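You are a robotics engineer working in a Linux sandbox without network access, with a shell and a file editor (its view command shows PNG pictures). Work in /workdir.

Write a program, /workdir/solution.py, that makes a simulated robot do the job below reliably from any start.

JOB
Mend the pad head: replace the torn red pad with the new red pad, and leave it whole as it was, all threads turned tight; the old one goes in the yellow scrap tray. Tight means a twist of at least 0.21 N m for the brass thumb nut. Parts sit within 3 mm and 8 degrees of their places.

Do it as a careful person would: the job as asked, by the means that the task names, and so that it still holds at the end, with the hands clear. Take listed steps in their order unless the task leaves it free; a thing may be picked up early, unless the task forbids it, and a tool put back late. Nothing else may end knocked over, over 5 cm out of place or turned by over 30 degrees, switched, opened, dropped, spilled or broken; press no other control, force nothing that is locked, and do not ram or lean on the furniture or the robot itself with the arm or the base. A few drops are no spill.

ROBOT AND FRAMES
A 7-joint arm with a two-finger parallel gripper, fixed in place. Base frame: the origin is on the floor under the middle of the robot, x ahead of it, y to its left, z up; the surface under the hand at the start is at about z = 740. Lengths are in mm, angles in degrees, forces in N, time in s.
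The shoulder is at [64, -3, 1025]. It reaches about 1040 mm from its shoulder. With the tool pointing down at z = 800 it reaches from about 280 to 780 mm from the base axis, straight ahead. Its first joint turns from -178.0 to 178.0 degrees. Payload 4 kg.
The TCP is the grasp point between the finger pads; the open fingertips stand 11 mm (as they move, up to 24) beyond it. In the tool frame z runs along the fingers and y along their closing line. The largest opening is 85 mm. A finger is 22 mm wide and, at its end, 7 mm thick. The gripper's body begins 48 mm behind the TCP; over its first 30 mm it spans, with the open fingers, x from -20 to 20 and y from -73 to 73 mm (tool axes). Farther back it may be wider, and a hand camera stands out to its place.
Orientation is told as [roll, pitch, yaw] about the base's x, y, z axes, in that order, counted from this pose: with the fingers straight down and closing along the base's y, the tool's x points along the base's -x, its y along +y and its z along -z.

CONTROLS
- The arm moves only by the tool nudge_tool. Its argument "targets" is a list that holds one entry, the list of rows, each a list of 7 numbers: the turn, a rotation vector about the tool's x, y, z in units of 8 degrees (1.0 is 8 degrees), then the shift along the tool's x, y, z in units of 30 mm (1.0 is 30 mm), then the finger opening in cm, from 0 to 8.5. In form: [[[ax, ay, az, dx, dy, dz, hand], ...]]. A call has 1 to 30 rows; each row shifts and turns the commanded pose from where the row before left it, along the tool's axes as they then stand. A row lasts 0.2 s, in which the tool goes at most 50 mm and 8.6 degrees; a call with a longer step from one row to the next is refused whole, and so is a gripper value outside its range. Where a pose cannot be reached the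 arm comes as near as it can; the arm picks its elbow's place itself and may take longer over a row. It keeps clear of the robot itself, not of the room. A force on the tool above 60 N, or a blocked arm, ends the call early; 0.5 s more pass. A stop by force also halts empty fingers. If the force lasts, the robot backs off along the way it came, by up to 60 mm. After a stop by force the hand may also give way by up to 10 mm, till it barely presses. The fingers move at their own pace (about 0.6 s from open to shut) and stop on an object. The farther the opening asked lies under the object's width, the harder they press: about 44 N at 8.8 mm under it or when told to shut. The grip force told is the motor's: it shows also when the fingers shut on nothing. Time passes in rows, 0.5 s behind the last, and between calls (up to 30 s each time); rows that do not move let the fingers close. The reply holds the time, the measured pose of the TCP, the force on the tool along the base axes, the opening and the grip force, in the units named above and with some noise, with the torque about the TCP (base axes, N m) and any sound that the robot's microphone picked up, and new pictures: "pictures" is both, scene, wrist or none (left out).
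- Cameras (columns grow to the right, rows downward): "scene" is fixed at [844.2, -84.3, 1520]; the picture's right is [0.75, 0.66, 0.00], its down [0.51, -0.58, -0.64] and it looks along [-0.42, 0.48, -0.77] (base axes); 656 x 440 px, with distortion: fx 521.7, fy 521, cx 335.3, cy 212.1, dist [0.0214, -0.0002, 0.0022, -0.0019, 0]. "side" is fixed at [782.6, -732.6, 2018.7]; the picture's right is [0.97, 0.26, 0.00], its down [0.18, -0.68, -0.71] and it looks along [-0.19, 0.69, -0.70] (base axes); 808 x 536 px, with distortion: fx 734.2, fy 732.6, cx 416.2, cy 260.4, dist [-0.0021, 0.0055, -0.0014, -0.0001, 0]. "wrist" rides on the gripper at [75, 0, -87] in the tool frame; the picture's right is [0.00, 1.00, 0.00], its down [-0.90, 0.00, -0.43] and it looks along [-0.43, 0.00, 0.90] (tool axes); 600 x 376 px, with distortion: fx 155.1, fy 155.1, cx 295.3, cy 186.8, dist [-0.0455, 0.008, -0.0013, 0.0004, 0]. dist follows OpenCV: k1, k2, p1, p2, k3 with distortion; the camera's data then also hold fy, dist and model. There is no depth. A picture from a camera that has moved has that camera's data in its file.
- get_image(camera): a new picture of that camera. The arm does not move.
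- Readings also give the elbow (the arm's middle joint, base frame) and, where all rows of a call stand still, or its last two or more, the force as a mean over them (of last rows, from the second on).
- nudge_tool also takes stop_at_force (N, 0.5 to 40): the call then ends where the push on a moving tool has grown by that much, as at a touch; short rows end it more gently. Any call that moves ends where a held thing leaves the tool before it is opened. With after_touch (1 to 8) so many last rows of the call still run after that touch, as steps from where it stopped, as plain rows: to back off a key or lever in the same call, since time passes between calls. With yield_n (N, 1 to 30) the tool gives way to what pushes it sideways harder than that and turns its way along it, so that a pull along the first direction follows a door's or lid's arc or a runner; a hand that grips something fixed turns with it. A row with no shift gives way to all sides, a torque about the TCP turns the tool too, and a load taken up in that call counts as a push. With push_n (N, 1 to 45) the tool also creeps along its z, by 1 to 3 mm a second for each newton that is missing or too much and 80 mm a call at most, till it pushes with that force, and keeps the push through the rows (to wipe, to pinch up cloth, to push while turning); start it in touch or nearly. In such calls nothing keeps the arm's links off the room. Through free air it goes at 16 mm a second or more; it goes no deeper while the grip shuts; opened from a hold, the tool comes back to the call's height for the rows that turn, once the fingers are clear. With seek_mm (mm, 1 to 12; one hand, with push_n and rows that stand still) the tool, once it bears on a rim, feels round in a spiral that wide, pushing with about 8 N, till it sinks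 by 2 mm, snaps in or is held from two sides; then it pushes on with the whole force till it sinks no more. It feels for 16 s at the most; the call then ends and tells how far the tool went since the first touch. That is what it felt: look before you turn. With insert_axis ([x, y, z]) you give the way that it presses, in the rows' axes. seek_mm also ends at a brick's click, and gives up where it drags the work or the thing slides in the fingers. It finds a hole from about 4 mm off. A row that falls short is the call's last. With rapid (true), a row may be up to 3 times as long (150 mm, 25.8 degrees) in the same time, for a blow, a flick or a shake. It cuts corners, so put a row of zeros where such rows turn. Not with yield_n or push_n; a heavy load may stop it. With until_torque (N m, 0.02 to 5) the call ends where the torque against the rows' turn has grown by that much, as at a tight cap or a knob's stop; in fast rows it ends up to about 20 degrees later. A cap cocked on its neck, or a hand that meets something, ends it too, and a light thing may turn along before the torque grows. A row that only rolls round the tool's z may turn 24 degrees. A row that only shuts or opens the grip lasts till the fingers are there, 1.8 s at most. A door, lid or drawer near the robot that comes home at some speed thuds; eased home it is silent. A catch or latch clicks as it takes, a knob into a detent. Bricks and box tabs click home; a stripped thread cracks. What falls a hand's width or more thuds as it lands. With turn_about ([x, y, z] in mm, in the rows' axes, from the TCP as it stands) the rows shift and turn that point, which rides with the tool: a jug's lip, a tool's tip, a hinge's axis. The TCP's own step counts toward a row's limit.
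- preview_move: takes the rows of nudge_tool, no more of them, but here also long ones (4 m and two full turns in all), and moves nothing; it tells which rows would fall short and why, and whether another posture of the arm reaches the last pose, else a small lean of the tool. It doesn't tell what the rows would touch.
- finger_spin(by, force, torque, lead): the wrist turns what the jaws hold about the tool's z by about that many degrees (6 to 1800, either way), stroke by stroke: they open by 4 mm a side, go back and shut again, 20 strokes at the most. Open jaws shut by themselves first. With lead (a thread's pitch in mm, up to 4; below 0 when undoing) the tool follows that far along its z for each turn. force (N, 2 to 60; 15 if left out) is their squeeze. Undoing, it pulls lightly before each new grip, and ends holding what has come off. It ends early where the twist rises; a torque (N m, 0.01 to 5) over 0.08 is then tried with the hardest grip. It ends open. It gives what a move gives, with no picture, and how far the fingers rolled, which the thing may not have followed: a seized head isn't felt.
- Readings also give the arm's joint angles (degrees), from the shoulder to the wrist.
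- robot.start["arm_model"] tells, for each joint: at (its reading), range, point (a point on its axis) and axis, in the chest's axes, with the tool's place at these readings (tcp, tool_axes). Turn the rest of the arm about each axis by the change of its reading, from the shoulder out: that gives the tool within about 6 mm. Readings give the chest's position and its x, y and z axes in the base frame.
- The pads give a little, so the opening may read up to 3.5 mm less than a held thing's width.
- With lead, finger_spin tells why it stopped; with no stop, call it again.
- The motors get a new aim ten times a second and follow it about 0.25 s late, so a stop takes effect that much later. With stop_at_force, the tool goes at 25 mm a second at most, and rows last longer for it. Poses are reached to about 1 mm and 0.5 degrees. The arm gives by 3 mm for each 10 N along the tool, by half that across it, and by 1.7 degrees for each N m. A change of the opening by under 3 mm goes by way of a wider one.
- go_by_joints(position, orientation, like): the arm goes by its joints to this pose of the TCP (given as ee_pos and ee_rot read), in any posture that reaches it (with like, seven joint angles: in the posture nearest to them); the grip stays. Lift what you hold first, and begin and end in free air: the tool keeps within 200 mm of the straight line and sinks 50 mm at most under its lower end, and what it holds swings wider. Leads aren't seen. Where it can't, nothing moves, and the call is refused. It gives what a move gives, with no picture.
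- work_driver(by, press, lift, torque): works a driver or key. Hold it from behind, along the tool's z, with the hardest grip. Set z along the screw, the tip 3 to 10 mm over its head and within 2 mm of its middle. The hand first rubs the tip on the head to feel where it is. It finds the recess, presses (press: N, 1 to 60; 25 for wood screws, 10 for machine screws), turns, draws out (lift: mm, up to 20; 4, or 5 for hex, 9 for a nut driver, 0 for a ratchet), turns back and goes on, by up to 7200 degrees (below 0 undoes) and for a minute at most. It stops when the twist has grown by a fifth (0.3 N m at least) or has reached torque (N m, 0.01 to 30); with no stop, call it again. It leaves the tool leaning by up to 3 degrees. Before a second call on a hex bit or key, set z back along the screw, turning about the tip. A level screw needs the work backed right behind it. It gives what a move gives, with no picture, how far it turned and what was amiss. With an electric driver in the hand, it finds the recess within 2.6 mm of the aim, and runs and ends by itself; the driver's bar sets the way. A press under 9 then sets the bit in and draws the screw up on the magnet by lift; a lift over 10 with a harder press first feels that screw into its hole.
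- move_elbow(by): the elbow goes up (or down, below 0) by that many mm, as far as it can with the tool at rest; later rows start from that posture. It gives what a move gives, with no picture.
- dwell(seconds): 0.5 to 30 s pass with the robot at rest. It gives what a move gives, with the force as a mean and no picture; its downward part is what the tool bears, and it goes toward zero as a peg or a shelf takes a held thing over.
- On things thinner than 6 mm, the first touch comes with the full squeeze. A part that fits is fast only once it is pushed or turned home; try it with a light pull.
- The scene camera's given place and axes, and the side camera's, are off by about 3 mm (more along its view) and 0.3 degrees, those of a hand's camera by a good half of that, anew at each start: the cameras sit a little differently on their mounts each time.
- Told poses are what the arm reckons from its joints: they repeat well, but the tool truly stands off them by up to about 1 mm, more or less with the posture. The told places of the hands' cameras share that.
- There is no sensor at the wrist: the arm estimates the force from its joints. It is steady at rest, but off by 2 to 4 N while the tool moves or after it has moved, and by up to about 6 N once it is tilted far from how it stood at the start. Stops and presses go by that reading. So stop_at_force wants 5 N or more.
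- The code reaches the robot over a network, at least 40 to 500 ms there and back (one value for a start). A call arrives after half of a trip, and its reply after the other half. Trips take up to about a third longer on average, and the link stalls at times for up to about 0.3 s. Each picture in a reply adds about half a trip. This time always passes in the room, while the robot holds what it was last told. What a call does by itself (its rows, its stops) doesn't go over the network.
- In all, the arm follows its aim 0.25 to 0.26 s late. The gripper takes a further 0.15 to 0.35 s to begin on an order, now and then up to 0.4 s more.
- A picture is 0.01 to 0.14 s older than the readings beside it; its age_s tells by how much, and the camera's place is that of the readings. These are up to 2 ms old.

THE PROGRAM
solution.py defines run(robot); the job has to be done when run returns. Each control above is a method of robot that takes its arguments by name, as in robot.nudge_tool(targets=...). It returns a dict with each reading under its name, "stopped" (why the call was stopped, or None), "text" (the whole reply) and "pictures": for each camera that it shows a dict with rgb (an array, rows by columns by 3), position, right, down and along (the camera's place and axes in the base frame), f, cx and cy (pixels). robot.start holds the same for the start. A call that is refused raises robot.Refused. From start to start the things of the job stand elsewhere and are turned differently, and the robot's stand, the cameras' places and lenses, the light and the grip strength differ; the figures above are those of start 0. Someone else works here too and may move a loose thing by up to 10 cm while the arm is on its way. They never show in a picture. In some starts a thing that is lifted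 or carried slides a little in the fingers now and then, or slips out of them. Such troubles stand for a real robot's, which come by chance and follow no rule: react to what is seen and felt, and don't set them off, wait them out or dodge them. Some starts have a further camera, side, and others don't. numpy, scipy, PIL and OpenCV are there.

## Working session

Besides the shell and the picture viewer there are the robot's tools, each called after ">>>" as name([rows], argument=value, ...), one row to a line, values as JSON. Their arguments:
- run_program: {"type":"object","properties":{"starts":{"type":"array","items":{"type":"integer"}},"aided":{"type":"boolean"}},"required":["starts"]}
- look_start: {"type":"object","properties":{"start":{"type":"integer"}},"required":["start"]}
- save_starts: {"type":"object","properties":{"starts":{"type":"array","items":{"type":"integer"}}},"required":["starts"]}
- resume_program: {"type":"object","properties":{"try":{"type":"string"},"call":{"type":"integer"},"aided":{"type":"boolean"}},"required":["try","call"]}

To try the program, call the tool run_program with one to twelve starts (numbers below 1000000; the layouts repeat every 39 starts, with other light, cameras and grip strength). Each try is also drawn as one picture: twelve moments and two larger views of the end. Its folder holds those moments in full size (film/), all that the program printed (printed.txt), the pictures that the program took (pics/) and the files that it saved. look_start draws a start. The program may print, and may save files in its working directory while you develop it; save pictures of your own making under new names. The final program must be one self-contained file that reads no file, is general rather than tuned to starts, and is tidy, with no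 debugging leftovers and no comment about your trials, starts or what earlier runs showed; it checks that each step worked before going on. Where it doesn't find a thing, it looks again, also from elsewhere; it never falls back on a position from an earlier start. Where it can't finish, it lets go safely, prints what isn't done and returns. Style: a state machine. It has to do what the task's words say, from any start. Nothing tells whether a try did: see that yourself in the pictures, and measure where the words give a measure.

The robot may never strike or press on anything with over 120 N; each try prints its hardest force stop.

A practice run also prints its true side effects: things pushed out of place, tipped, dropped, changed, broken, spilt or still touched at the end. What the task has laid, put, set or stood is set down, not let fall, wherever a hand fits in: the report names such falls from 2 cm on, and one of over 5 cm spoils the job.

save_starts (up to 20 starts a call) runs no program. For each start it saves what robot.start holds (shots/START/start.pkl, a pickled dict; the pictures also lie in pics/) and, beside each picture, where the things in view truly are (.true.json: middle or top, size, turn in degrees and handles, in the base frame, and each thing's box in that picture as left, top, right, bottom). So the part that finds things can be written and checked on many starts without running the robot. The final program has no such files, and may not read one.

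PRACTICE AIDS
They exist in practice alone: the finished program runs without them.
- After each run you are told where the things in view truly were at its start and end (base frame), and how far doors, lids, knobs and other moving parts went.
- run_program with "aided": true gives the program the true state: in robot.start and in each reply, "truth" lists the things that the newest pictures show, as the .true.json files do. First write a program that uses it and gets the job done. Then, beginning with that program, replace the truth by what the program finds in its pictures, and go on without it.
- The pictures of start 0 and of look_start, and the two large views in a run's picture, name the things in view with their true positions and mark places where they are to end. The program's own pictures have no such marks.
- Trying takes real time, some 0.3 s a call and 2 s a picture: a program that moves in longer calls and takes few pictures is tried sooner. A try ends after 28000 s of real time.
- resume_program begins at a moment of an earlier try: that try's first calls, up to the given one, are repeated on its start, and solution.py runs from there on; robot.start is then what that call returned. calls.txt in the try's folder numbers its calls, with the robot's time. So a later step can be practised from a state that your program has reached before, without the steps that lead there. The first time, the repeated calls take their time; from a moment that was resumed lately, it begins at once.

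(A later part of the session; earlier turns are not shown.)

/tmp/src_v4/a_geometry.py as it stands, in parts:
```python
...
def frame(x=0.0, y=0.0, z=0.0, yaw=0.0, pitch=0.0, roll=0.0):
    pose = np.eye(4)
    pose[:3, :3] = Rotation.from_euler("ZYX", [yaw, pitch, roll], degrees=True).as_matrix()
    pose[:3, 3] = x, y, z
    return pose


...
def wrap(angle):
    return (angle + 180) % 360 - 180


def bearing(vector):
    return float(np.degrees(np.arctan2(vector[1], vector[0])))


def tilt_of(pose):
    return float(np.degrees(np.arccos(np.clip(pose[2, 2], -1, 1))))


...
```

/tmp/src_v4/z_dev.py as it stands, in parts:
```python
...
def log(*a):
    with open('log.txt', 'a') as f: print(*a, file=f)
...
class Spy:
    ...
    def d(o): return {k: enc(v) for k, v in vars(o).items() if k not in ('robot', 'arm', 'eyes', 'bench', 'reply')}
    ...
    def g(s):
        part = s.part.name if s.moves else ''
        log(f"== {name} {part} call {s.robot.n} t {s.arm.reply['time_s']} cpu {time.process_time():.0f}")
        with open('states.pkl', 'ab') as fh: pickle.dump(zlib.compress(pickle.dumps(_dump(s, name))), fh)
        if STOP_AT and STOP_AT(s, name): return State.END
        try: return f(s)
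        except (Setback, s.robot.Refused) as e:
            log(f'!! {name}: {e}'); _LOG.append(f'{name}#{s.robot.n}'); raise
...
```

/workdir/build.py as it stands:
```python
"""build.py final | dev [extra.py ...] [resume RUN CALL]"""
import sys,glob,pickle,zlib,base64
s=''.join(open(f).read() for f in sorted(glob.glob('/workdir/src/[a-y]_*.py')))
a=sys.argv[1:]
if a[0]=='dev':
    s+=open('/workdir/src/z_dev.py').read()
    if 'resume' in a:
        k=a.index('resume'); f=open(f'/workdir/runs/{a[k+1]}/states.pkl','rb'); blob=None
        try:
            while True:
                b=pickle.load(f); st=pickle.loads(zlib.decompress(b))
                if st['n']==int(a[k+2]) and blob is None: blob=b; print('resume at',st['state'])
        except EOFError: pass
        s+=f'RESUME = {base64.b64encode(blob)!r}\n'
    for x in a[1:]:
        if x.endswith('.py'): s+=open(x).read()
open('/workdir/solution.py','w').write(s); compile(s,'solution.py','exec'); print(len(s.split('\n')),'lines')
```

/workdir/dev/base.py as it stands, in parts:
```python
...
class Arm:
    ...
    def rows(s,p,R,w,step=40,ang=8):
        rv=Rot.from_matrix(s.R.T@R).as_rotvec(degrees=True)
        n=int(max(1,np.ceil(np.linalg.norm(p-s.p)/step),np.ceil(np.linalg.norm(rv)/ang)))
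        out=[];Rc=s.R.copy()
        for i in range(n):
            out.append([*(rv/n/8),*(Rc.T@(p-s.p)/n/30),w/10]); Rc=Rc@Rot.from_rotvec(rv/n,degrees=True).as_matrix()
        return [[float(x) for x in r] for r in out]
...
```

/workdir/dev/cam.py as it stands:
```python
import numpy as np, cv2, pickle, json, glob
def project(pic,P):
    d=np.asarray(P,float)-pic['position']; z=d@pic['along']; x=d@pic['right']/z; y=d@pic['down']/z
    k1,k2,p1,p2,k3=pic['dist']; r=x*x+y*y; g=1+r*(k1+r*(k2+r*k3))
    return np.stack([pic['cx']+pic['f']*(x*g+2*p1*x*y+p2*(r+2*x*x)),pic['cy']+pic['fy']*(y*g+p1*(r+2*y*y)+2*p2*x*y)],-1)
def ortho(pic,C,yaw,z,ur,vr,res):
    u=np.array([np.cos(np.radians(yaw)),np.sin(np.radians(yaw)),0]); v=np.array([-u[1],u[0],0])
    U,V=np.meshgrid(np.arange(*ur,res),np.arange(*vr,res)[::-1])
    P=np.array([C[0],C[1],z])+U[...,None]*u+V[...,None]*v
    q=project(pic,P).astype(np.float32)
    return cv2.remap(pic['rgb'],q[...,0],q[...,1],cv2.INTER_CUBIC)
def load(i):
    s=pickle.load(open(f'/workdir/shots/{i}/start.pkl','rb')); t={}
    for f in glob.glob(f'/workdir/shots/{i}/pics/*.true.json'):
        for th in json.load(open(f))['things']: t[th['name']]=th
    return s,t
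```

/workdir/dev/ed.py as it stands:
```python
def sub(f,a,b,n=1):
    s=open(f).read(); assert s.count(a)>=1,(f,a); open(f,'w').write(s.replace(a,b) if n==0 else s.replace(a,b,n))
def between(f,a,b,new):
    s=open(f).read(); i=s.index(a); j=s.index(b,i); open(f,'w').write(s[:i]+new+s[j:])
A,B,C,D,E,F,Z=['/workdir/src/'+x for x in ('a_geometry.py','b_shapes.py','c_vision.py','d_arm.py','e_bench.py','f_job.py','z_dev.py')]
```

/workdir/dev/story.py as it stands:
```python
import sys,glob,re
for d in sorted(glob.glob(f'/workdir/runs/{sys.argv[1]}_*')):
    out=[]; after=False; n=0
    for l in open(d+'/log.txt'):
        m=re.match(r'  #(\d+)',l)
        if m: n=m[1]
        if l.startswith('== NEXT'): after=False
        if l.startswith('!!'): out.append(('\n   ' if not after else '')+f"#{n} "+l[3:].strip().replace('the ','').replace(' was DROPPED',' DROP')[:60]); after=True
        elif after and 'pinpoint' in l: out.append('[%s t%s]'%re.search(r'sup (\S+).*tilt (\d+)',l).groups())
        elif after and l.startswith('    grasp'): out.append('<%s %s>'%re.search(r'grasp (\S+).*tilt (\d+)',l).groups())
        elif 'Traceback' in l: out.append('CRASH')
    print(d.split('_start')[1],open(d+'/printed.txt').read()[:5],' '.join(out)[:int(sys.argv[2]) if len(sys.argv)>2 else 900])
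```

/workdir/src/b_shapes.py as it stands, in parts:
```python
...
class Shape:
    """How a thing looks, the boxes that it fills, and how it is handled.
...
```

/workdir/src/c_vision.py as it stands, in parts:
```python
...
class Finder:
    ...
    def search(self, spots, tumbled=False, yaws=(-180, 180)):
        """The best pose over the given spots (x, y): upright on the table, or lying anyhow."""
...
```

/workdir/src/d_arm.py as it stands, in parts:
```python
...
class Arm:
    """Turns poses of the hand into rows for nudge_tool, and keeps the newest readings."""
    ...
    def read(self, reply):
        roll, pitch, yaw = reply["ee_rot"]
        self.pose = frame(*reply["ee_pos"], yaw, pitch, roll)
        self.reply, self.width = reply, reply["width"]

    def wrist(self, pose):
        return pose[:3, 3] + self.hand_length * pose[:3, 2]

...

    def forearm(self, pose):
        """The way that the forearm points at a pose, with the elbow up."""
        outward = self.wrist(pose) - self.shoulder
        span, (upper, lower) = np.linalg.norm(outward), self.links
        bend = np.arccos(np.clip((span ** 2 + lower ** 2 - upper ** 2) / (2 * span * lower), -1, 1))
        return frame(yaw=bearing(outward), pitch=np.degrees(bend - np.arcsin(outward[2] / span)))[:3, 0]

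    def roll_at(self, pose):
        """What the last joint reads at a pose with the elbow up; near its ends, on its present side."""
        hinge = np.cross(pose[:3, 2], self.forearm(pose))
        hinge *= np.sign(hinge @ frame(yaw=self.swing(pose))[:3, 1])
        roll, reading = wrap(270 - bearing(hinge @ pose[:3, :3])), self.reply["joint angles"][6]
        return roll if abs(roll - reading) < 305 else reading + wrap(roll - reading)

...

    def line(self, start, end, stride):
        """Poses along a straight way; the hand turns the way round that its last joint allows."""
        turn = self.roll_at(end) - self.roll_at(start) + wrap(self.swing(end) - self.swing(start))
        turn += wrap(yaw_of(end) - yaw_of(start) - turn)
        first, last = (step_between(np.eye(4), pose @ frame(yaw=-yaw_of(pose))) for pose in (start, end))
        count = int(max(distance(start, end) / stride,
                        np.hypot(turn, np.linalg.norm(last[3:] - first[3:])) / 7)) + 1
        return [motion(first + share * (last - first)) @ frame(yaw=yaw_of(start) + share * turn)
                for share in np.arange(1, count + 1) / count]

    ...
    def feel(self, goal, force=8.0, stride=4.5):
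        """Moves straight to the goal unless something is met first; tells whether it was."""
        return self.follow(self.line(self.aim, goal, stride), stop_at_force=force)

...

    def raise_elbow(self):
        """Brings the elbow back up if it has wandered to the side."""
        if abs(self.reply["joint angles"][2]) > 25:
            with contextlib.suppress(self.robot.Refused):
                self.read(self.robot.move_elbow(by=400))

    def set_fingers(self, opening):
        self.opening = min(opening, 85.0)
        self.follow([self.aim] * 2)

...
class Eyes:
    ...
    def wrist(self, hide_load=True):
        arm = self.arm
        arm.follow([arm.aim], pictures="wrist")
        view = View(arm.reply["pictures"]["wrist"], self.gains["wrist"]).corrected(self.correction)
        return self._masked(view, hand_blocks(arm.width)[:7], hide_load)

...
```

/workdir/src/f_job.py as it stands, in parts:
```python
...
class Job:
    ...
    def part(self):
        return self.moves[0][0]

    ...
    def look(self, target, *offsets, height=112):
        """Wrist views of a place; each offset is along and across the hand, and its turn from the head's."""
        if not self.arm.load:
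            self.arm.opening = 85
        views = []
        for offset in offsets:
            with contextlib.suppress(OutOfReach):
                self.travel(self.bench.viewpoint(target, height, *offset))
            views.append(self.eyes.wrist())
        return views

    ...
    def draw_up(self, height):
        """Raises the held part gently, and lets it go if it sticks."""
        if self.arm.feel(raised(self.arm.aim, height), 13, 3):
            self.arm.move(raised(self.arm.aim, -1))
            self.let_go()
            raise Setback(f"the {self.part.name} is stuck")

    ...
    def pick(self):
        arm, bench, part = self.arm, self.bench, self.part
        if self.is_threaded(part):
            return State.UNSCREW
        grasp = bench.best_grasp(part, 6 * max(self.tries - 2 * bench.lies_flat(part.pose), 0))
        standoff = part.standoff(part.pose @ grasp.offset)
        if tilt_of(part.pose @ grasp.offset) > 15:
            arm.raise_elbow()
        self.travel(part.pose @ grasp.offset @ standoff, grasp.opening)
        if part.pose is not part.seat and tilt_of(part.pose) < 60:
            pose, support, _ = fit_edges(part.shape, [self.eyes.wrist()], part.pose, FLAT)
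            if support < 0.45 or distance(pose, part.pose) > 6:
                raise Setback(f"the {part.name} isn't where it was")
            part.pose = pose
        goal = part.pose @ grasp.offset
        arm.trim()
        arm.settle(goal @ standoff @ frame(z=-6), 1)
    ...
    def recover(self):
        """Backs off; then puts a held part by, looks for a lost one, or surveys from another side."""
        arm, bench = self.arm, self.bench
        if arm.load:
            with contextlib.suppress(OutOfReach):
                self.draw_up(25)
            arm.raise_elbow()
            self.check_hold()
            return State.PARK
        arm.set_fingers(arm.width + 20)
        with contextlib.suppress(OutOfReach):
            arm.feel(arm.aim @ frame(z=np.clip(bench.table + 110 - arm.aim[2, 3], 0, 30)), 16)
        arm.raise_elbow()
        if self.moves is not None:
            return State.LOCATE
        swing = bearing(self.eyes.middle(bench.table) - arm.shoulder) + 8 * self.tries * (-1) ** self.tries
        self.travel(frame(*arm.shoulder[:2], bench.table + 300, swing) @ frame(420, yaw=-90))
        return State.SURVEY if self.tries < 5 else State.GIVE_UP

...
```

```bash
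cd /workdir; export OMP_NUM_THREADS=1; cat > /tmp/t.py <<'EOF'
exec(open('/workdir/dev/lib.py').read())
import re,glob
class R: pass
for f in sorted(glob.glob('/workdir/runs/01[1-4]_start*/log.txt')):
    i=int(re.search(r'start(\d+)',f).group(1)); rows=[]; top=0
    r=R(); r.start,T=load(i%39); a=Arm(r)
    for l in open(f):
        m=re.search(r'#(\d+) .* p(\[.*?\]) r(\[.*?\]).* j3 (\S+) j7 (\S+)',l)
        if not m: continue
        n,p,q,j3,j7=[eval(x) for x in m.groups()]; P=frame(*p,q[2],q[1],q[0]); 
        if tilt_of(P)>12 or n<4: continue
        a.reply={'joint angles':[0]*6+[j7]}; top=max(top,abs(j7))
        if abs(wrap(a.roll_at(P)-j7))>75: rows.append(n)
    if rows or top>168: print(f.split('/')[-2],len(rows),rows[:1],rows[-1:],'of',n,top)
EOF
python3 /tmp/t.py; grep -h "out of reach" runs/01[34]_start74/log.txt | cut -c1-300 | sed -n '1p;$p'
```

```text
012_start10 0 [] [] of 592 172.1
012_start22 0 [] [] of 688 175.4
014_start10 199 [295] [548] of 548 168.0
  #300 nudge30  t695.6 p[685.4, 283.6, 983.1] r[-0.3, 0.3, 178.5] F[-0.1, -1.5, -0.8] Tz-0.02 w85.2 g0.2 j3 -35.1 j7 -26.6 e1182 out of reach, approached as far as the arm can: row 23 (row 23: joint 4 at its end (1 is at the shoulder); short by 11.0 mm and 6.0 degrees)
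  #564 nudge15  t1300.5 p[-5.9, 260.1, 989.2] r[0.2, 0.1, -44.9] F[-2.3, 0.6, 0.1] Tz-0.12 w85.2 g0.1 j3 -35.7 j7 32.1 e1445 out of reach, approached as far as the arm can: row 11 (row 11: the arm would meet the robot's body; short by 14.0 mm and 0.0 degrees)
```

```bash
cd /workdir; export OMP_NUM_THREADS=1; cat > /tmp/e.py <<'EOF'
exec(open('/workdir/dev/ed.py').read())
between(D,"    def raise_elbow(self):","    def set_fingers(","")
sub(F,'''        if tilt_of(part.pose @ grasp.offset) > 15:
            arm.raise_elbow()
''','')
sub(F,'''            with contextlib.suppress(OutOfReach):
                self.draw_up(25)
            arm.raise_elbow()
''','''            self.draw_up(25)
''')
sub(F,'''        with contextlib.suppress(OutOfReach):
            arm.feel(arm.aim @ frame(z=np.clip(bench.table + 110 - arm.aim[2, 3], 0, 30)), 16)
        arm.raise_elbow()
''','''        arm.feel(arm.aim @ frame(z=np.clip(bench.table + 110 - arm.aim[2, 3], 0, 30)), 16)
''')
between(D,"    def forearm(self, pose):","    def line(",'''    def wrist_angles(self, pose):
        """With the elbow up: how far the hand is bent off the forearm, how far of that toward the robot,
        and its roll."""
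        outward = self.wrist(pose) - self.shoulder
        span, (upper, lower) = np.linalg.norm(outward), self.links
        corner = np.arccos(np.clip((span ** 2 + lower ** 2 - upper ** 2) / (2 * span * lower), -1, 1))
        dip = np.degrees(corner - np.arcsin(outward[2] / span))
        forearm, _, upward = frame(yaw=bearing(outward), pitch=dip)[:3, :3].T @ pose[:3, :3]
        bend, inward = np.degrees(np.arccos(np.clip([-forearm[2], upward[2]], -1, 1)))
        return bend, 90 - inward, wrap(180 - bearing(forearm))

    def roll_at(self, pose):
        """What the last joint reads at a pose; near its ends, on its present side."""
        roll, reading = self.wrist_angles(pose)[2], self.reply["joint angles"][6]
        return roll if abs(roll - reading) < 305 else reading + wrap(roll - reading)

    def reaches(self, pose):
        """Whether the arm gets there with its wrist bent the usual way; a straight wrist may flip over."""
        outward = self.wrist(pose) - self.shoulder
        bend, inward, _ = self.wrist_angles(pose)
        return (np.linalg.norm(outward[:2]) > 250 and np.linalg.norm(outward) < self.links.sum() - 12
                and inward > 12 and bend < self.BEND_LIMIT and abs(self.roll_at(pose)) < self.ROLL_LIMIT)

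''')
EOF
cp src/d_arm.py /tmp/d_arm_prev.py; python3 /tmp/e.py; cat > /tmp/t.py <<'EOF'
exec(open('/workdir/dev/lib.py').read())
New=Arm; exec(open('/tmp/d_arm_prev.py').read()); Mid=Arm; exec(open('/tmp/src_v4/d_arm.py').read()); Old=Arm
class R: pass
r=R(); r.start,T=load(0); a,b,c=New(r),Mid(r),Old(r); g=np.random.default_rng(0); e=[];d=[]
for _ in range(3000):
    P=frame(*g.uniform((100,0,760),(700,600,1100)),g.uniform(-180,180),g.choice([0,30]))
    if a.reaches(P): e.append((abs(a.roll_at(P)-b.roll_at(P)), abs(a.roll_at(P)-c.roll_at(P))*(tilt_of(P)<1)))
    if tilt_of(P)<1 and a.reaches(P)!=c.reaches(P): d.append((np.linalg.norm((P[:3,3]-a.shoulder)[:2]),P[2,3]))
print(np.max(e,0),len(e),np.array(d).round().tolist())
for i in range(39):
    r.start,T=load(i); a,c=New(r),Old(r)
    if abs(a.roll_at(a.pose)-c.roll_at(c.pose))>1: print(i,a.wrist_angles(a.pose),c.roll_at(c.pose),r.start['joint angles'])
EOF
python3 /tmp/t.py
```

```text
[0. 0.] 1793 [[252.0, 764.0], [263.0, 762.0], [259.0, 772.0], [266.0, 770.0]]
```

```bash
cd /workdir; export OMP_NUM_THREADS=1; timeout 500 python3 dev/plan_test.py; python3 build.py dev
```

```text
0 [] 5s; 1 [] 5s; 2 [] 5s; 3 ['padF:tilt10'] 6s; 4 ['padS:lean5'] 5s; 5 [] 5s; 6 [] 4s; 7 [] 5s; 8 ['padS:lean10'] 5s; 9 ['padS:lean5', 'padF:tilt10'] 5s; 10 [] 5s; 11 [] 4s; 12 [] 5s; 13 ['padS:lean5'] 5s; 14 ['padF:tilt10'] 4s; 15 [] 5s; 16 [] 6s; 17 [] 5s; 18 [] 4s; 19 [] 4s; 20 ['padF:tilt10'] 5s; 21 ['padS:lean5', 'padF:tilt10'] 4s; 22 ['padS:lean10', 'padF:tilt10'] 5s; 23 [] 4s; 24 [] 5s; 25 [] 5s; 26 ['padS:lean10'] 5s; 27 ['padS:lean5'] 5s; 28 [] 5s; 29 [] 5s; 30 [] 5s; 31 ['padF:tilt20'] 5s; 32 ['padS:lean10'] 5s; 33 ['padF:tilt20'] 5s; 34 [] 7s; 35 [] 6s; 36 [] 6s; 37 [] 5s; 38 [] 4s; 1670 lines
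```

```bash
cd /workdir; export OMP_NUM_THREADS=1; cat > /tmp/t.py <<'EOF'
exec(open('/workdir/dev/lib.py').read())
print([round(load(i)[1]['new red pad']['yaw']) for i in range(39)])
print(load(0)[1]['new red pad']); print(load(0)[1]['dust cover'])
EOF
python3 /tmp/t.py; for d in runs/014_*; do grep "T new red pad" $d/log.txt | tail -1 | cut -c1-90; done
```

```text
[-171, -174, 1, 96, 47, 98, 51, 65, 100, -125, -21, 142, -7, -11, -91, 56, -166, -21, -151, -63, -100, 144, -159, -164, -34, -16, -90, -8, 13, 12, -43, -171, -14, 172, 105, -39, 111, -106, 111]
{'name': 'new red pad', 'centre': [312.0, 651.0, 761.0], 'size': [42.0, 42.0, 43.0], 'yaw': -171.0, 'tilt': 0, 'foot_top_z': [740.0, 783.0], 'box': [363, 112, 388, 136]}
{'name': 'dust cover', 'centre': [467.0, 467.0, 796.0], 'size': [150.0, 56.0, 32.0], 'yaw': -45.0, 'tilt': 0, 'foot_top_z': [780.0, 812.0], 'box': [361, 156, 401, 227]}
      T new red pad [573.0, 361.0, 783.0] yaw -46.0 tilt 0 z [762.0, 805.0]
      T new red pad [502.0, 360.0, 783.0] yaw -45.0 tilt 0 z [762.0, 805.0]
      T new red pad [467.0, 466.0, 783.0] yaw 45.0 tilt 0 z [762.0, 805.0]
      T new red pad [502.0, 432.0, 783.0] yaw 135.0 tilt 0 z [762.0, 805.0]
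      T new red pad [502.0, 431.0, 783.0] yaw -45.0 tilt 0 z [762.0, 805.0]
      T new red pad [537.0, 396.0, 783.0] yaw 135.0 tilt 0 z [762.0, 805.0]
      T new red pad [502.0, 431.0, 783.0] yaw 45.0 tilt 0 z [762.0, 805.0]
      T new red pad [538.0, 467.0, 783.0] yaw -135.0 tilt 0 z [762.0, 805.0]
      T new red pad [466.0, 325.0, 783.0] yaw 135.0 tilt 0 z [762.0, 805.0]
      T new red pad [537.0, 325.0, 783.0] yaw -45.0 tilt 0 z [762.0, 805.0]
      T new red pad [573.0, 431.0, 783.0] yaw 134.0 tilt 0 z [762.0, 805.0]
      T new red pad [573.0, 432.0, 783.0] yaw -135.0 tilt 0 z [762.0, 805.0]
```

>>> run_program(starts=[100,101,102,103,104,105,106,107,108,109,110,111])

```text
start 100: the program ran to its end; ended at 1034 s after 422 calls; force stops 0; side effects: none; picture: runs/017_start100/film.png
truly, at the start (base frame, mm): blue printing pad middle [503.0, 430.0, 783.0], turned -45.0 degrees; new red pad middle [434.0, 656.0, 761.0], turned -159.0 degrees; white printing pad middle [571.0, 362.0, 783.0], turned -45.0 degrees; clamp plate middle [537.0, 396.0, 777.0], turned -45.0 degrees; dust cover middle [537.0, 396.0, 796.0], turned -45.0 degrees; brass thumb nut middle [463.0, 470.0, 788.0], turned -45.0 degrees; brass thumb nut middle [612.0, 322.0, 788.0], turned -45.0 degrees; torn red pad middle [537.0, 396.0, 783.0], turned -45.0 degrees; yellow scrap tray top [789.0, 221.0, 744.0], turned -22.0 degrees
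truly, at the end (base frame, mm): blue printing pad middle [503.0, 430.0, 783.0], turned -45.0 degrees; new red pad middle [537.0, 396.0, 783.0], turned 135.0 degrees; white printing pad middle [571.0, 363.0, 783.0], turned -45.0 degrees; clamp plate middle [538.0, 396.0, 777.0], turned -45.0 degrees; dust cover middle [538.0, 396.0, 796.0], turned -45.0 degrees; brass thumb nut middle [463.0, 471.0, 788.0], turned -22.0 degrees; brass thumb nut middle [611.0, 322.0, 788.0], turned 35.0 degrees; torn red pad middle [778.0, 222.0, 765.0], turned -44.0 degrees; yellow scrap tray top [789.0, 221.0, 744.0], turned -22.0 degrees; pad head middle [537.0, 396.0, 771.0], turned -45.0 degrees; scrap tray middle [789.0, 221.0, 760.0], turned -22.0 degrees
Done: the new pad is in, both nuts are tight, the cover is on, the torn pad is in the tray.

start 101: the program ran to its end; ended at 998 s after 440 calls; force stops 0; side effects: none; picture: runs/017_start101/film.png
truly, at the start (base frame, mm): blue printing pad middle [433.0, 359.0, 783.0], turned -45.0 degrees; new red pad middle [201.0, 396.0, 761.0], turned -164.0 degrees; white printing pad middle [501.0, 291.0, 783.0], turned -45.0 degrees; clamp plate middle [467.0, 325.0, 777.0], turned -45.0 degrees; dust cover middle [467.0, 325.0, 796.0], turned -45.0 degrees; brass thumb nut middle [392.0, 400.0, 788.0], turned -45.0 degrees; brass thumb nut middle [541.0, 251.0, 788.0], turned -45.0 degrees; torn red pad middle [467.0, 325.0, 783.0], turned -45.0 degrees; yellow scrap tray top [618.0, 93.0, 744.0], turned -16.0 degrees; pad head middle [467.0, 325.0, 771.0], turned -45.0 degrees
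truly, at the end (base frame, mm): blue printing pad middle [433.0, 360.0, 783.0], turned -45.0 degrees; new red pad middle [467.0, 326.0, 783.0], turned 135.0 degrees; white printing pad middle [500.0, 292.0, 783.0], turned -45.0 degrees; clamp plate middle [466.0, 326.0, 777.0], turned -45.0 degrees; dust cover middle [467.0, 326.0, 796.0], turned -45.0 degrees; brass thumb nut middle [392.0, 400.0, 788.0], turned -22.0 degrees; brass thumb nut middle [541.0, 251.0, 788.0], turned 51.0 degrees; torn red pad middle [622.0, 92.0, 765.0], turned -60.0 degrees; yellow scrap tray top [618.0, 93.0, 744.0], turned -16.0 degrees; pad head middle [467.0, 326.0, 771.0], turned -45.0 degrees; scrap tray middle [618.0, 93.0, 760.0], turned -16.0 degrees
Done: the new pad is in, both nuts are tight, the cover is on, the torn pad is in the tray.

start 102: the program ran to its end; ended at 1002 s after 440 calls; force stops 0; side effects: none; picture: runs/017_start102/film.png
truly, at the start (base frame, mm): blue printing pad middle [433.0, 430.0, 783.0], turned -45.0 degrees; new red pad middle [462.0, 206.0, 761.0], turned -34.0 degrees; white printing pad middle [500.0, 362.0, 783.0], turned -45.0 degrees; clamp plate middle [467.0, 396.0, 777.0], turned -45.0 degrees; dust cover middle [467.0, 396.0, 796.0], turned -45.0 degrees; brass thumb nut middle [392.0, 470.0, 788.0], turned -45.0 degrees; brass thumb nut middle [541.0, 322.0, 788.0], turned -45.0 degrees; torn red pad middle [467.0, 396.0, 783.0], turned -45.0 degrees; yellow scrap tray top [658.0, 153.0, 744.0], turned -63.0 degrees; pad head middle [467.0, 396.0, 771.0], turned -45.0 degrees; leaflet middle [555.0, 633.0, 873.0], turned -45.0 degrees
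truly, at the end (base frame, mm): blue printing pad middle [432.0, 430.0, 783.0], turned -45.0 degrees; new red pad middle [467.0, 396.0, 783.0], turned -46.0 degrees; white printing pad middle [500.0, 362.0, 783.0], turned -45.0 degrees; clamp plate middle [467.0, 396.0, 777.0], turned -45.0 degrees; dust cover middle [467.0, 396.0, 796.0], turned -45.0 degrees; brass thumb nut middle [392.0, 470.0, 788.0], turned -17.0 degrees; brass thumb nut middle [541.0, 322.0, 788.0], turned 20.0 degrees; torn red pad middle [662.0, 154.0, 765.0], turned -45.0 degrees; yellow scrap tray top [658.0, 153.0, 744.0], turned -63.0 degrees; pad head middle [467.0, 396.0, 771.0], turned -45.0 degrees; scrap tray middle [658.0, 153.0, 760.0], turned -63.0 degrees; leaflet middle [555.0, 633.0, 873.0], turned -45.0 degrees
Done: the new pad is in, both nuts are tight, the cover is on, the torn pad is in the tray.

start 103: the program ran to its end; ended at 1063 s after 465 calls; force stops 0; side effects: none; picture: runs/017_start103/film.png
truly, at the start (base frame, mm): blue printing pad middle [503.0, 501.0, 783.0], turned -45.0 degrees; new red pad middle [381.0, 456.0, 761.0], turned -16.0 degrees; white printing pad middle [571.0, 433.0, 783.0], turned -45.0 degrees; clamp plate middle [537.0, 467.0, 777.0], turned -45.0 degrees; dust cover middle [537.0, 467.0, 796.0], turned -45.0 degrees; brass thumb nut middle [463.0, 541.0, 788.0], turned -45.0 degrees; brass thumb nut middle [612.0, 392.0, 788.0], turned -45.0 degrees; torn red pad middle [537.0, 467.0, 783.0], turned -45.0 degrees; yellow scrap tray top [690.0, 252.0, 744.0], turned -65.0 degrees; scrap tray middle [690.0, 252.0, 760.0], turned -65.0 degrees
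truly, at the end (base frame, mm): blue printing pad middle [503.0, 501.0, 783.0], turned -45.0 degrees; new red pad middle [537.0, 466.0, 783.0], turned -45.0 degrees; white printing pad middle [571.0, 433.0, 783.0], turned -45.0 degrees; clamp plate middle [537.0, 467.0, 777.0], turned -45.0 degrees; dust cover middle [537.0, 467.0, 796.0], turned -45.0 degrees; brass thumb nut middle [463.0, 541.0, 788.0], turned -40.0 degrees; brass thumb nut middle [611.0, 392.0, 788.0], turned 9.0 degrees; torn red pad middle [691.0, 257.0, 765.0], turned -45.0 degrees; yellow scrap tray top [690.0, 252.0, 744.0], turned -65.0 degrees; pad head middle [537.0, 467.0, 771.0], turned -45.0 degrees; scrap tray middle [690.0, 252.0, 760.0], turned -65.0 degrees; leaflet middle [770.0, 601.0, 873.0], turned -25.0 degrees
Done: the new pad is in, both nuts are tight, the cover is on, the torn pad is in the tray.
PARK#79

start 104: the program ran to its end; ended at 1199 s after 558 calls; force stops 0; side effects: none; picture: runs/017_start104/film.png
truly, at the start (base frame, mm): blue printing pad middle [433.0, 572.0, 783.0], turned -45.0 degrees; new red pad middle [249.0, 675.0, 761.0], turned -90.0 degrees; white printing pad middle [500.0, 504.0, 783.0], turned -45.0 degrees; clamp plate middle [466.0, 538.0, 777.0], turned -45.0 degrees; dust cover middle [466.0, 538.0, 796.0], turned -45.0 degrees; brass thumb nut middle [392.0, 612.0, 788.0], turned -45.0 degrees; brass thumb nut middle [541.0, 463.0, 788.0], turned -45.0 degrees; torn red pad middle [466.0, 538.0, 783.0], turned -45.0 degrees; yellow scrap tray top [711.0, 447.0, 744.0], turned -36.0 degrees
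truly, at the end (base frame, mm): blue printing pad middle [433.0, 572.0, 783.0], turned -45.0 degrees; new red pad middle [467.0, 538.0, 783.0], turned -136.0 degrees; white printing pad middle [501.0, 504.0, 783.0], turned -45.0 degrees; clamp plate middle [467.0, 538.0, 777.0], turned -45.0 degrees; dust cover middle [467.0, 538.0, 796.0], turned -45.0 degrees; brass thumb nut middle [392.0, 612.0, 788.0], turned -28.0 degrees; brass thumb nut middle [541.0, 463.0, 788.0], turned 22.0 degrees; torn red pad middle [711.0, 445.0, 765.0], turned 74.0 degrees; yellow scrap tray top [711.0, 447.0, 744.0], turned -36.0 degrees; pad head middle [467.0, 538.0, 771.0], turned -45.0 degrees; leaflet middle [516.0, 796.0, 873.0], turned -27.0 degrees; scrap tray middle [711.0, 447.0, 760.0], turned -36.0 degrees
Done: the new pad is in, both nuts are tight, the cover is on, the torn pad is in the tray.
PARK#472

start 105: the program ran to its end; ended at 1097 s after 424 calls; force stops 0; side effects: none; picture: runs/017_start105/film.png
truly, at the start (base frame, mm): blue printing pad middle [433.0, 501.0, 783.0], turned -45.0 degrees; new red pad middle [282.0, 468.0, 761.0], turned -8.0 degrees; white printing pad middle [501.0, 433.0, 783.0], turned -45.0 degrees; clamp plate middle [467.0, 467.0, 777.0], turned -45.0 degrees; dust cover middle [467.0, 467.0, 796.0], turned -45.0 degrees; brass thumb nut middle [392.0, 541.0, 788.0], turned -45.0 degrees; brass thumb nut middle [541.0, 392.0, 788.0], turned -45.0 degrees; torn red pad middle [467.0, 467.0, 783.0], turned -45.0 degrees; yellow scrap tray top [699.0, 347.0, 744.0], turned -9.0 degrees; pad head middle [467.0, 467.0, 771.0], turned -45.0 degrees
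truly, at the end (base frame, mm): blue printing pad middle [433.0, 501.0, 783.0], turned -45.0 degrees; new red pad middle [467.0, 467.0, 783.0], turned -44.0 degrees; white printing pad middle [500.0, 433.0, 783.0], turned -45.0 degrees; clamp plate middle [467.0, 467.0, 777.0], turned -45.0 degrees; dust cover middle [467.0, 467.0, 796.0], turned -45.0 degrees; brass thumb nut middle [392.0, 541.0, 788.0], turned -36.0 degrees; brass thumb nut middle [541.0, 392.0, 788.0], turned 7.0 degrees; torn red pad middle [703.0, 347.0, 765.0], turned -44.0 degrees; yellow scrap tray top [699.0, 347.0, 744.0], turned -9.0 degrees; pad head middle [467.0, 467.0, 771.0], turned -45.0 degrees; scrap tray middle [699.0, 347.0, 760.0], turned -9.0 degrees
Done: the new pad is in, both nuts are tight, the cover is on, the torn pad is in the tray.

start 106: the program ran to its end; ended at 1040 s after 462 calls; force stops 0; side effects: none; picture: runs/017_start106/film.png
truly, at the start (base frame, mm): blue printing pad middle [539.0, 465.0, 783.0], turned -45.0 degrees; new red pad middle [395.0, 580.0, 761.0], turned 13.0 degrees; white printing pad middle [607.0, 398.0, 783.0], turned -45.0 degrees; clamp plate middle [573.0, 432.0, 777.0], turned -45.0 degrees; dust cover middle [573.0, 432.0, 796.0], turned -45.0 degrees; brass thumb nut middle [498.0, 506.0, 788.0], turned -45.0 degrees; brass thumb nut middle [647.0, 357.0, 788.0], turned -45.0 degrees; torn red pad middle [573.0, 432.0, 783.0], turned -45.0 degrees; yellow scrap tray top [680.0, 213.0, 744.0], turned -55.0 degrees; scrap tray middle [680.0, 213.0, 760.0], turned -55.0 degrees; pad head middle [573.0, 432.0, 771.0], turned -45.0 degrees
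truly, at the end (base frame, mm): blue printing pad middle [539.0, 466.0, 783.0], turned -45.0 degrees; new red pad middle [573.0, 432.0, 783.0], turned -45.0 degrees; white printing pad middle [607.0, 398.0, 783.0], turned -45.0 degrees; clamp plate middle [573.0, 432.0, 777.0], turned -45.0 degrees; dust cover middle [573.0, 432.0, 796.0], turned -45.0 degrees; brass thumb nut middle [499.0, 506.0, 788.0], turned -102.0 degrees; brass thumb nut middle [647.0, 357.0, 788.0], turned -88.0 degrees; torn red pad middle [678.0, 208.0, 765.0], turned -44.0 degrees; yellow scrap tray top [680.0, 213.0, 744.0], turned -55.0 degrees; pad head middle [573.0, 432.0, 771.0], turned -45.0 degrees; scrap tray middle [680.0, 213.0, 760.0], turned -55.0 degrees; leaflet middle [712.0, 586.0, 873.0], turned -48.0 degrees
Done: the new pad is in, both nuts are tight, the cover is on, the torn pad is in the tray.
PICK#330

start 107: the program ran to its end; ended at 985 s after 423 calls; force stops 0; side effects: none; picture: runs/017_start107/film.png
truly, at the start (base frame, mm): blue printing pad middle [433.0, 501.0, 783.0], turned -45.0 degrees; new red pad middle [148.0, 611.0, 761.0], turned 12.0 degrees; white printing pad middle [500.0, 433.0, 783.0], turned -45.0 degrees; clamp plate middle [467.0, 467.0, 777.0], turned -45.0 degrees; dust cover middle [467.0, 467.0, 796.0], turned -45.0 degrees; brass thumb nut middle [392.0, 541.0, 788.0], turned -45.0 degrees; brass thumb nut middle [541.0, 393.0, 788.0], turned -45.0 degrees; torn red pad middle [467.0, 467.0, 783.0], turned -45.0 degrees; yellow scrap tray top [592.0, 213.0, 744.0], turned -37.0 degrees; scrap tray middle [592.0, 213.0, 760.0], turned -37.0 degrees
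truly, at the end (base frame, mm): blue printing pad middle [432.0, 501.0, 783.0], turned -45.0 degrees; new red pad middle [466.0, 467.0, 783.0], turned -45.0 degrees; white printing pad middle [500.0, 433.0, 783.0], turned -45.0 degrees; clamp plate middle [466.0, 467.0, 777.0], turned -45.0 degrees; dust cover middle [466.0, 467.0, 796.0], turned -45.0 degrees; brass thumb nut middle [392.0, 541.0, 788.0], turned -22.0 degrees; brass thumb nut middle [540.0, 393.0, 788.0], turned 5.0 degrees; torn red pad middle [597.0, 207.0, 765.0], turned -45.0 degrees; yellow scrap tray top [592.0, 213.0, 744.0], turned -37.0 degrees; pad head middle [466.0, 467.0, 771.0], turned -45.0 degrees; scrap tray middle [592.0, 213.0, 760.0], turned -37.0 degrees
Done: the new pad is in, both nuts are tight, the cover is on, the torn pad is in the tray.

start 108: the program ran to its end; ended at 984 s after 445 calls; force stops 0; side effects: none; picture: runs/017_start108/film.png
truly, at the start (base frame, mm): blue printing pad middle [397.0, 465.0, 783.0], turned -45.0 degrees; new red pad middle [338.0, 323.0, 761.0], turned -43.0 degrees; white printing pad middle [465.0, 397.0, 783.0], turned -45.0 degrees; clamp plate middle [431.0, 431.0, 777.0], turned -45.0 degrees; dust cover middle [431.0, 431.0, 796.0], turned -45.0 degrees; brass thumb nut middle [357.0, 506.0, 788.0], turned -45.0 degrees; brass thumb nut middle [506.0, 357.0, 788.0], turned -45.0 degrees; torn red pad middle [431.0, 431.0, 783.0], turned -45.0 degrees; yellow scrap tray top [446.0, 253.0, 744.0], turned -41.0 degrees; scrap tray middle [446.0, 253.0, 760.0], turned -41.0 degrees; pad head middle [431.0, 431.0, 771.0], turned -45.0 degrees; leaflet middle [620.0, 567.0, 873.0], turned -26.0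 degrees
truly, at the end (base frame, mm): blue printing pad middle [397.0, 465.0, 783.0], turned -45.0 degrees; new red pad middle [431.0, 431.0, 783.0], turned -46.0 degrees; white printing pad middle [465.0, 397.0, 783.0], turned -45.0 degrees; clamp plate middle [432.0, 431.0, 777.0], turned -45.0 degrees; dust cover middle [432.0, 431.0, 796.0], turned -45.0 degrees; brass thumb nut middle [357.0, 505.0, 788.0], turned -35.0 degrees; brass thumb nut middle [506.0, 357.0, 788.0], turned 22.0 degrees; torn red pad middle [451.0, 249.0, 765.0], turned -45.0 degrees; yellow scrap tray top [446.0, 253.0, 744.0], turned -41.0 degrees; scrap tray middle [446.0, 253.0, 760.0], turned -41.0 degrees; pad head middle [431.0, 431.0, 771.0], turned -45.0 degrees; leaflet middle [620.0, 567.0, 873.0], turned -26.0 degrees
Done: the new pad is in, both nuts are tight, the cover is on, the torn pad is in the tray.

start 109: the program ran to its end; ended at 1177 s after 470 calls; force stops 0; side effects: none; picture: runs/017_start109/film.png
truly, at the start (base frame, mm): blue printing pad middle [503.0, 501.0, 783.0], turned -45.0 degrees; new red pad middle [327.0, 762.0, 761.0], turned -171.0 degrees; white printing pad middle [571.0, 433.0, 783.0], turned -45.0 degrees; clamp plate middle [537.0, 467.0, 777.0], turned -45.0 degrees; dust cover middle [537.0, 467.0, 796.0], turned -45.0 degrees; brass thumb nut middle [463.0, 541.0, 788.0], turned -45.0 degrees; brass thumb nut middle [611.0, 393.0, 788.0], turned -45.0 degrees; torn red pad middle [537.0, 467.0, 783.0], turned -45.0 degrees; yellow scrap tray top [669.0, 272.0, 744.0], turned -55.0 degrees; pad head middle [537.0, 467.0, 771.0], turned -45.0 degrees
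truly, at the end (base frame, mm): blue printing pad middle [503.0, 501.0, 783.0], turned -45.0 degrees; new red pad middle [538.0, 467.0, 783.0], turned 45.0 degrees; white printing pad middle [571.0, 433.0, 783.0], turned -45.0 degrees; clamp plate middle [538.0, 467.0, 777.0], turned -45.0 degrees; dust cover middle [537.0, 467.0, 796.0], turned -45.0 degrees; brass thumb nut middle [463.0, 541.0, 788.0], turned -35.0 degrees; brass thumb nut middle [612.0, 392.0, 788.0], turned 22.0 degrees; torn red pad middle [667.0, 270.0, 765.0], turned -44.0 degrees; yellow scrap tray top [669.0, 272.0, 744.0], turned -55.0 degrees; pad head middle [537.0, 467.0, 771.0], turned -45.0 degrees; scrap tray middle [669.0, 272.0, 760.0], turned -55.0 degrees; leaflet middle [711.0, 665.0, 873.0], turned -30.0 degrees
Done: the new pad is in, both nuts are tight, the cover is on, the torn pad is in the tray.

start 110: the program ran to its end; ended at 1088 s after 470 calls; force stops 0; side effects: none; picture: runs/017_start110/film.png
truly, at the start (base frame, mm): blue printing pad middle [539.0, 465.0, 783.0], turned -45.0 degrees; new red pad middle [388.0, 476.0, 761.0], turned -14.0 degrees; white printing pad middle [607.0, 398.0, 783.0], turned -45.0 degrees; clamp plate middle [573.0, 432.0, 777.0], turned -45.0 degrees; dust cover middle [573.0, 432.0, 796.0], turned -45.0 degrees; brass thumb nut middle [498.0, 506.0, 788.0], turned -45.0 degrees; brass thumb nut middle [647.0, 357.0, 788.0], turned -45.0 degrees; torn red pad middle [573.0, 432.0, 783.0], turned -45.0 degrees; yellow scrap tray top [774.0, 244.0, 744.0], turned -72.0 degrees; pad head middle [573.0, 432.0, 771.0], turned -45.0 degrees; scrap tray middle [774.0, 244.0, 760.0], turned -72.0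 degrees
truly, at the end (base frame, mm): blue printing pad middle [539.0, 465.0, 783.0], turned -45.0 degrees; new red pad middle [573.0, 431.0, 783.0], turned -135.0 degrees; white printing pad middle [606.0, 398.0, 783.0], turned -45.0 degrees; clamp plate middle [572.0, 432.0, 777.0], turned -45.0 degrees; dust cover middle [573.0, 432.0, 796.0], turned -45.0 degrees; brass thumb nut middle [499.0, 506.0, 788.0], turned -34.0 degrees; brass thumb nut middle [647.0, 357.0, 788.0], turned 35.0 degrees; torn red pad middle [771.0, 246.0, 765.0], turned -29.0 degrees; yellow scrap tray top [774.0, 244.0, 744.0], turned -72.0 degrees; pad head middle [573.0, 431.0, 771.0], turned -45.0 degrees; scrap tray middle [774.0, 244.0, 760.0], turned -72.0 degrees; leaflet middle [645.0, 691.0, 873.0], turned -38.0 degrees
Done: the new pad is in, both nuts are tight, the cover is on, the torn pad is in the tray.
FIT#422

start 111: the program ran to its end; ended at 1080 s after 465 calls; force stops 0; side effects: none; picture: runs/017_start111/film.png
truly, at the start (base frame, mm): blue printing pad middle [433.0, 572.0, 783.0], turned -45.0 degrees; new red pad middle [334.0, 730.0, 761.0], turned 172.0 degrees; white printing pad middle [500.0, 504.0, 783.0], turned -45.0 degrees; clamp plate middle [466.0, 538.0, 777.0], turned -45.0 degrees; dust cover middle [466.0, 538.0, 796.0], turned -45.0 degrees; brass thumb nut middle [392.0, 612.0, 788.0], turned -45.0 degrees; brass thumb nut middle [541.0, 463.0, 788.0], turned -45.0 degrees; torn red pad middle [466.0, 538.0, 783.0], turned -45.0 degrees; yellow scrap tray top [547.0, 294.0, 744.0], turned -53.0 degrees; scrap tray middle [547.0, 294.0, 760.0], turned -53.0 degrees
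truly, at the end (base frame, mm): blue printing pad middle [432.0, 572.0, 783.0], turned -45.0 degrees; new red pad middle [467.0, 538.0, 783.0], turned -135.0 degrees; white printing pad middle [500.0, 504.0, 783.0], turned -45.0 degrees; clamp plate middle [466.0, 538.0, 777.0], turned -45.0 degrees; dust cover middle [466.0, 538.0, 796.0], turned -45.0 degrees; brass thumb nut middle [392.0, 612.0, 788.0], turned -43.0 degrees; brass thumb nut middle [540.0, 464.0, 788.0], turned 20.0 degrees; torn red pad middle [547.0, 296.0, 765.0], turned -45.0 degrees; yellow scrap tray top [547.0, 294.0, 744.0], turned -53.0 degrees; pad head middle [466.0, 538.0, 771.0], turned -45.0 degrees; scrap tray middle [547.0, 294.0, 760.0], turned -53.0 degrees; leaflet middle [705.0, 659.0, 873.0], turned -26.0 degrees
Done: the new pad is in, both nuts are tight, the cover is on, the torn pad is in the tray.
```

```bash
cd /workdir; export OMP_NUM_THREADS=1; python3 dev/story.py 017 900; for s in 106 105 101; do echo $s; grep "finge" runs/017_start$s/log.txt | grep "#" | sed 's/{.*}//' | cut -c1-330; done
```

```text
100 Done: 
101 Done: 
102 Done: 
103 Done: 
   #79 PARK: thumb nut slipped out of fingers [1.40 t0] <w30 0>
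104 Done: 
   #472 PARK: dust cover didn't come to rest as expected [1.52 t0] <w56 0> <w56 0> <w56 0>
105 Done: 
106 Done: 
   #330 PICK: thumb nut isn't where it was [1.35 t0] [1.34 t0] <w30 0> <w30 0>
107 Done: 
108 Done: 
109 Done: 
110 Done: 
   #422 FIT: dust cover doesn't go into its place <w56 0>
111 Done: 
106
  #297 finge  t690.5 p[647.3, 357.5, 808.3] r[0.1, 0.0, 137.0] F[0.68, -0.04, -0.35] Tz-0.03 w45.2 g0.1 j3 32.2 j7 -63.0 e1184 fingers rolled: 193.0 | strokes: 3 | stopped: the twist at the wrist rose to the torque asked for
  #418 finge  t967.5 p[498.6, 505.9, 807.4] r[-0.2, 0.0, 154.0] F[-0.86, 0.04, 1.0] Tz-0.01 w45.2 g0.0 j3 23.9 j7 -64.8 e1213 fingers rolled: 176.0 | strokes: 3 | stopped: the twist at the wrist rose to the torque asked for
105
  #319 finge  t824.2 p[541.1, 392.5, 808.3] r[0.5, -0.2, 141.9] F[-1.46, 0.08, 0.82] Tz-0.12 w45.2 g0.0 j3 28.4 j7 -61.8 e1251 fingers rolled: 190.0 | strokes: 3 | stopped: the twist at the wrist rose to the torque asked for
  #378 finge  t1004.1 p[391.8, 541.4, 808.7] r[0.0, 0.0, 158.9] F[-1.42, -0.06, 1.17] Tz0.06 w44.4 g0.0 j3 23.6 j7 -67.3 e1247 fingers rolled: 176.0 | strokes: 3 | stopped: the twist at the wrist rose to the torque asked for
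101
  #340 finge  t765.2 p[541.2, 251.2, 808.7] r[0.2, -0.1, 126.5] F[-0.75, -0.36, -1.48] Tz-0.04 w45.1 g0.0 j3 32.4 j7 -58.7 e1300 fingers rolled: 197.0 | strokes: 3 | stopped: the twist at the wrist rose to the torque asked for
  #398 finge  t923.2 p[392.3, 400.4, 808.0] r[0.4, -0.3, 172.1] F[-0.79, 0.73, -1.44] Tz0.0 w44.4 g0.0 j3 23.1 j7 -41.2 e1321 fingers rolled: 172.0 | strokes: 3 | stopped: the twist at the wrist rose to the torque asked for
```

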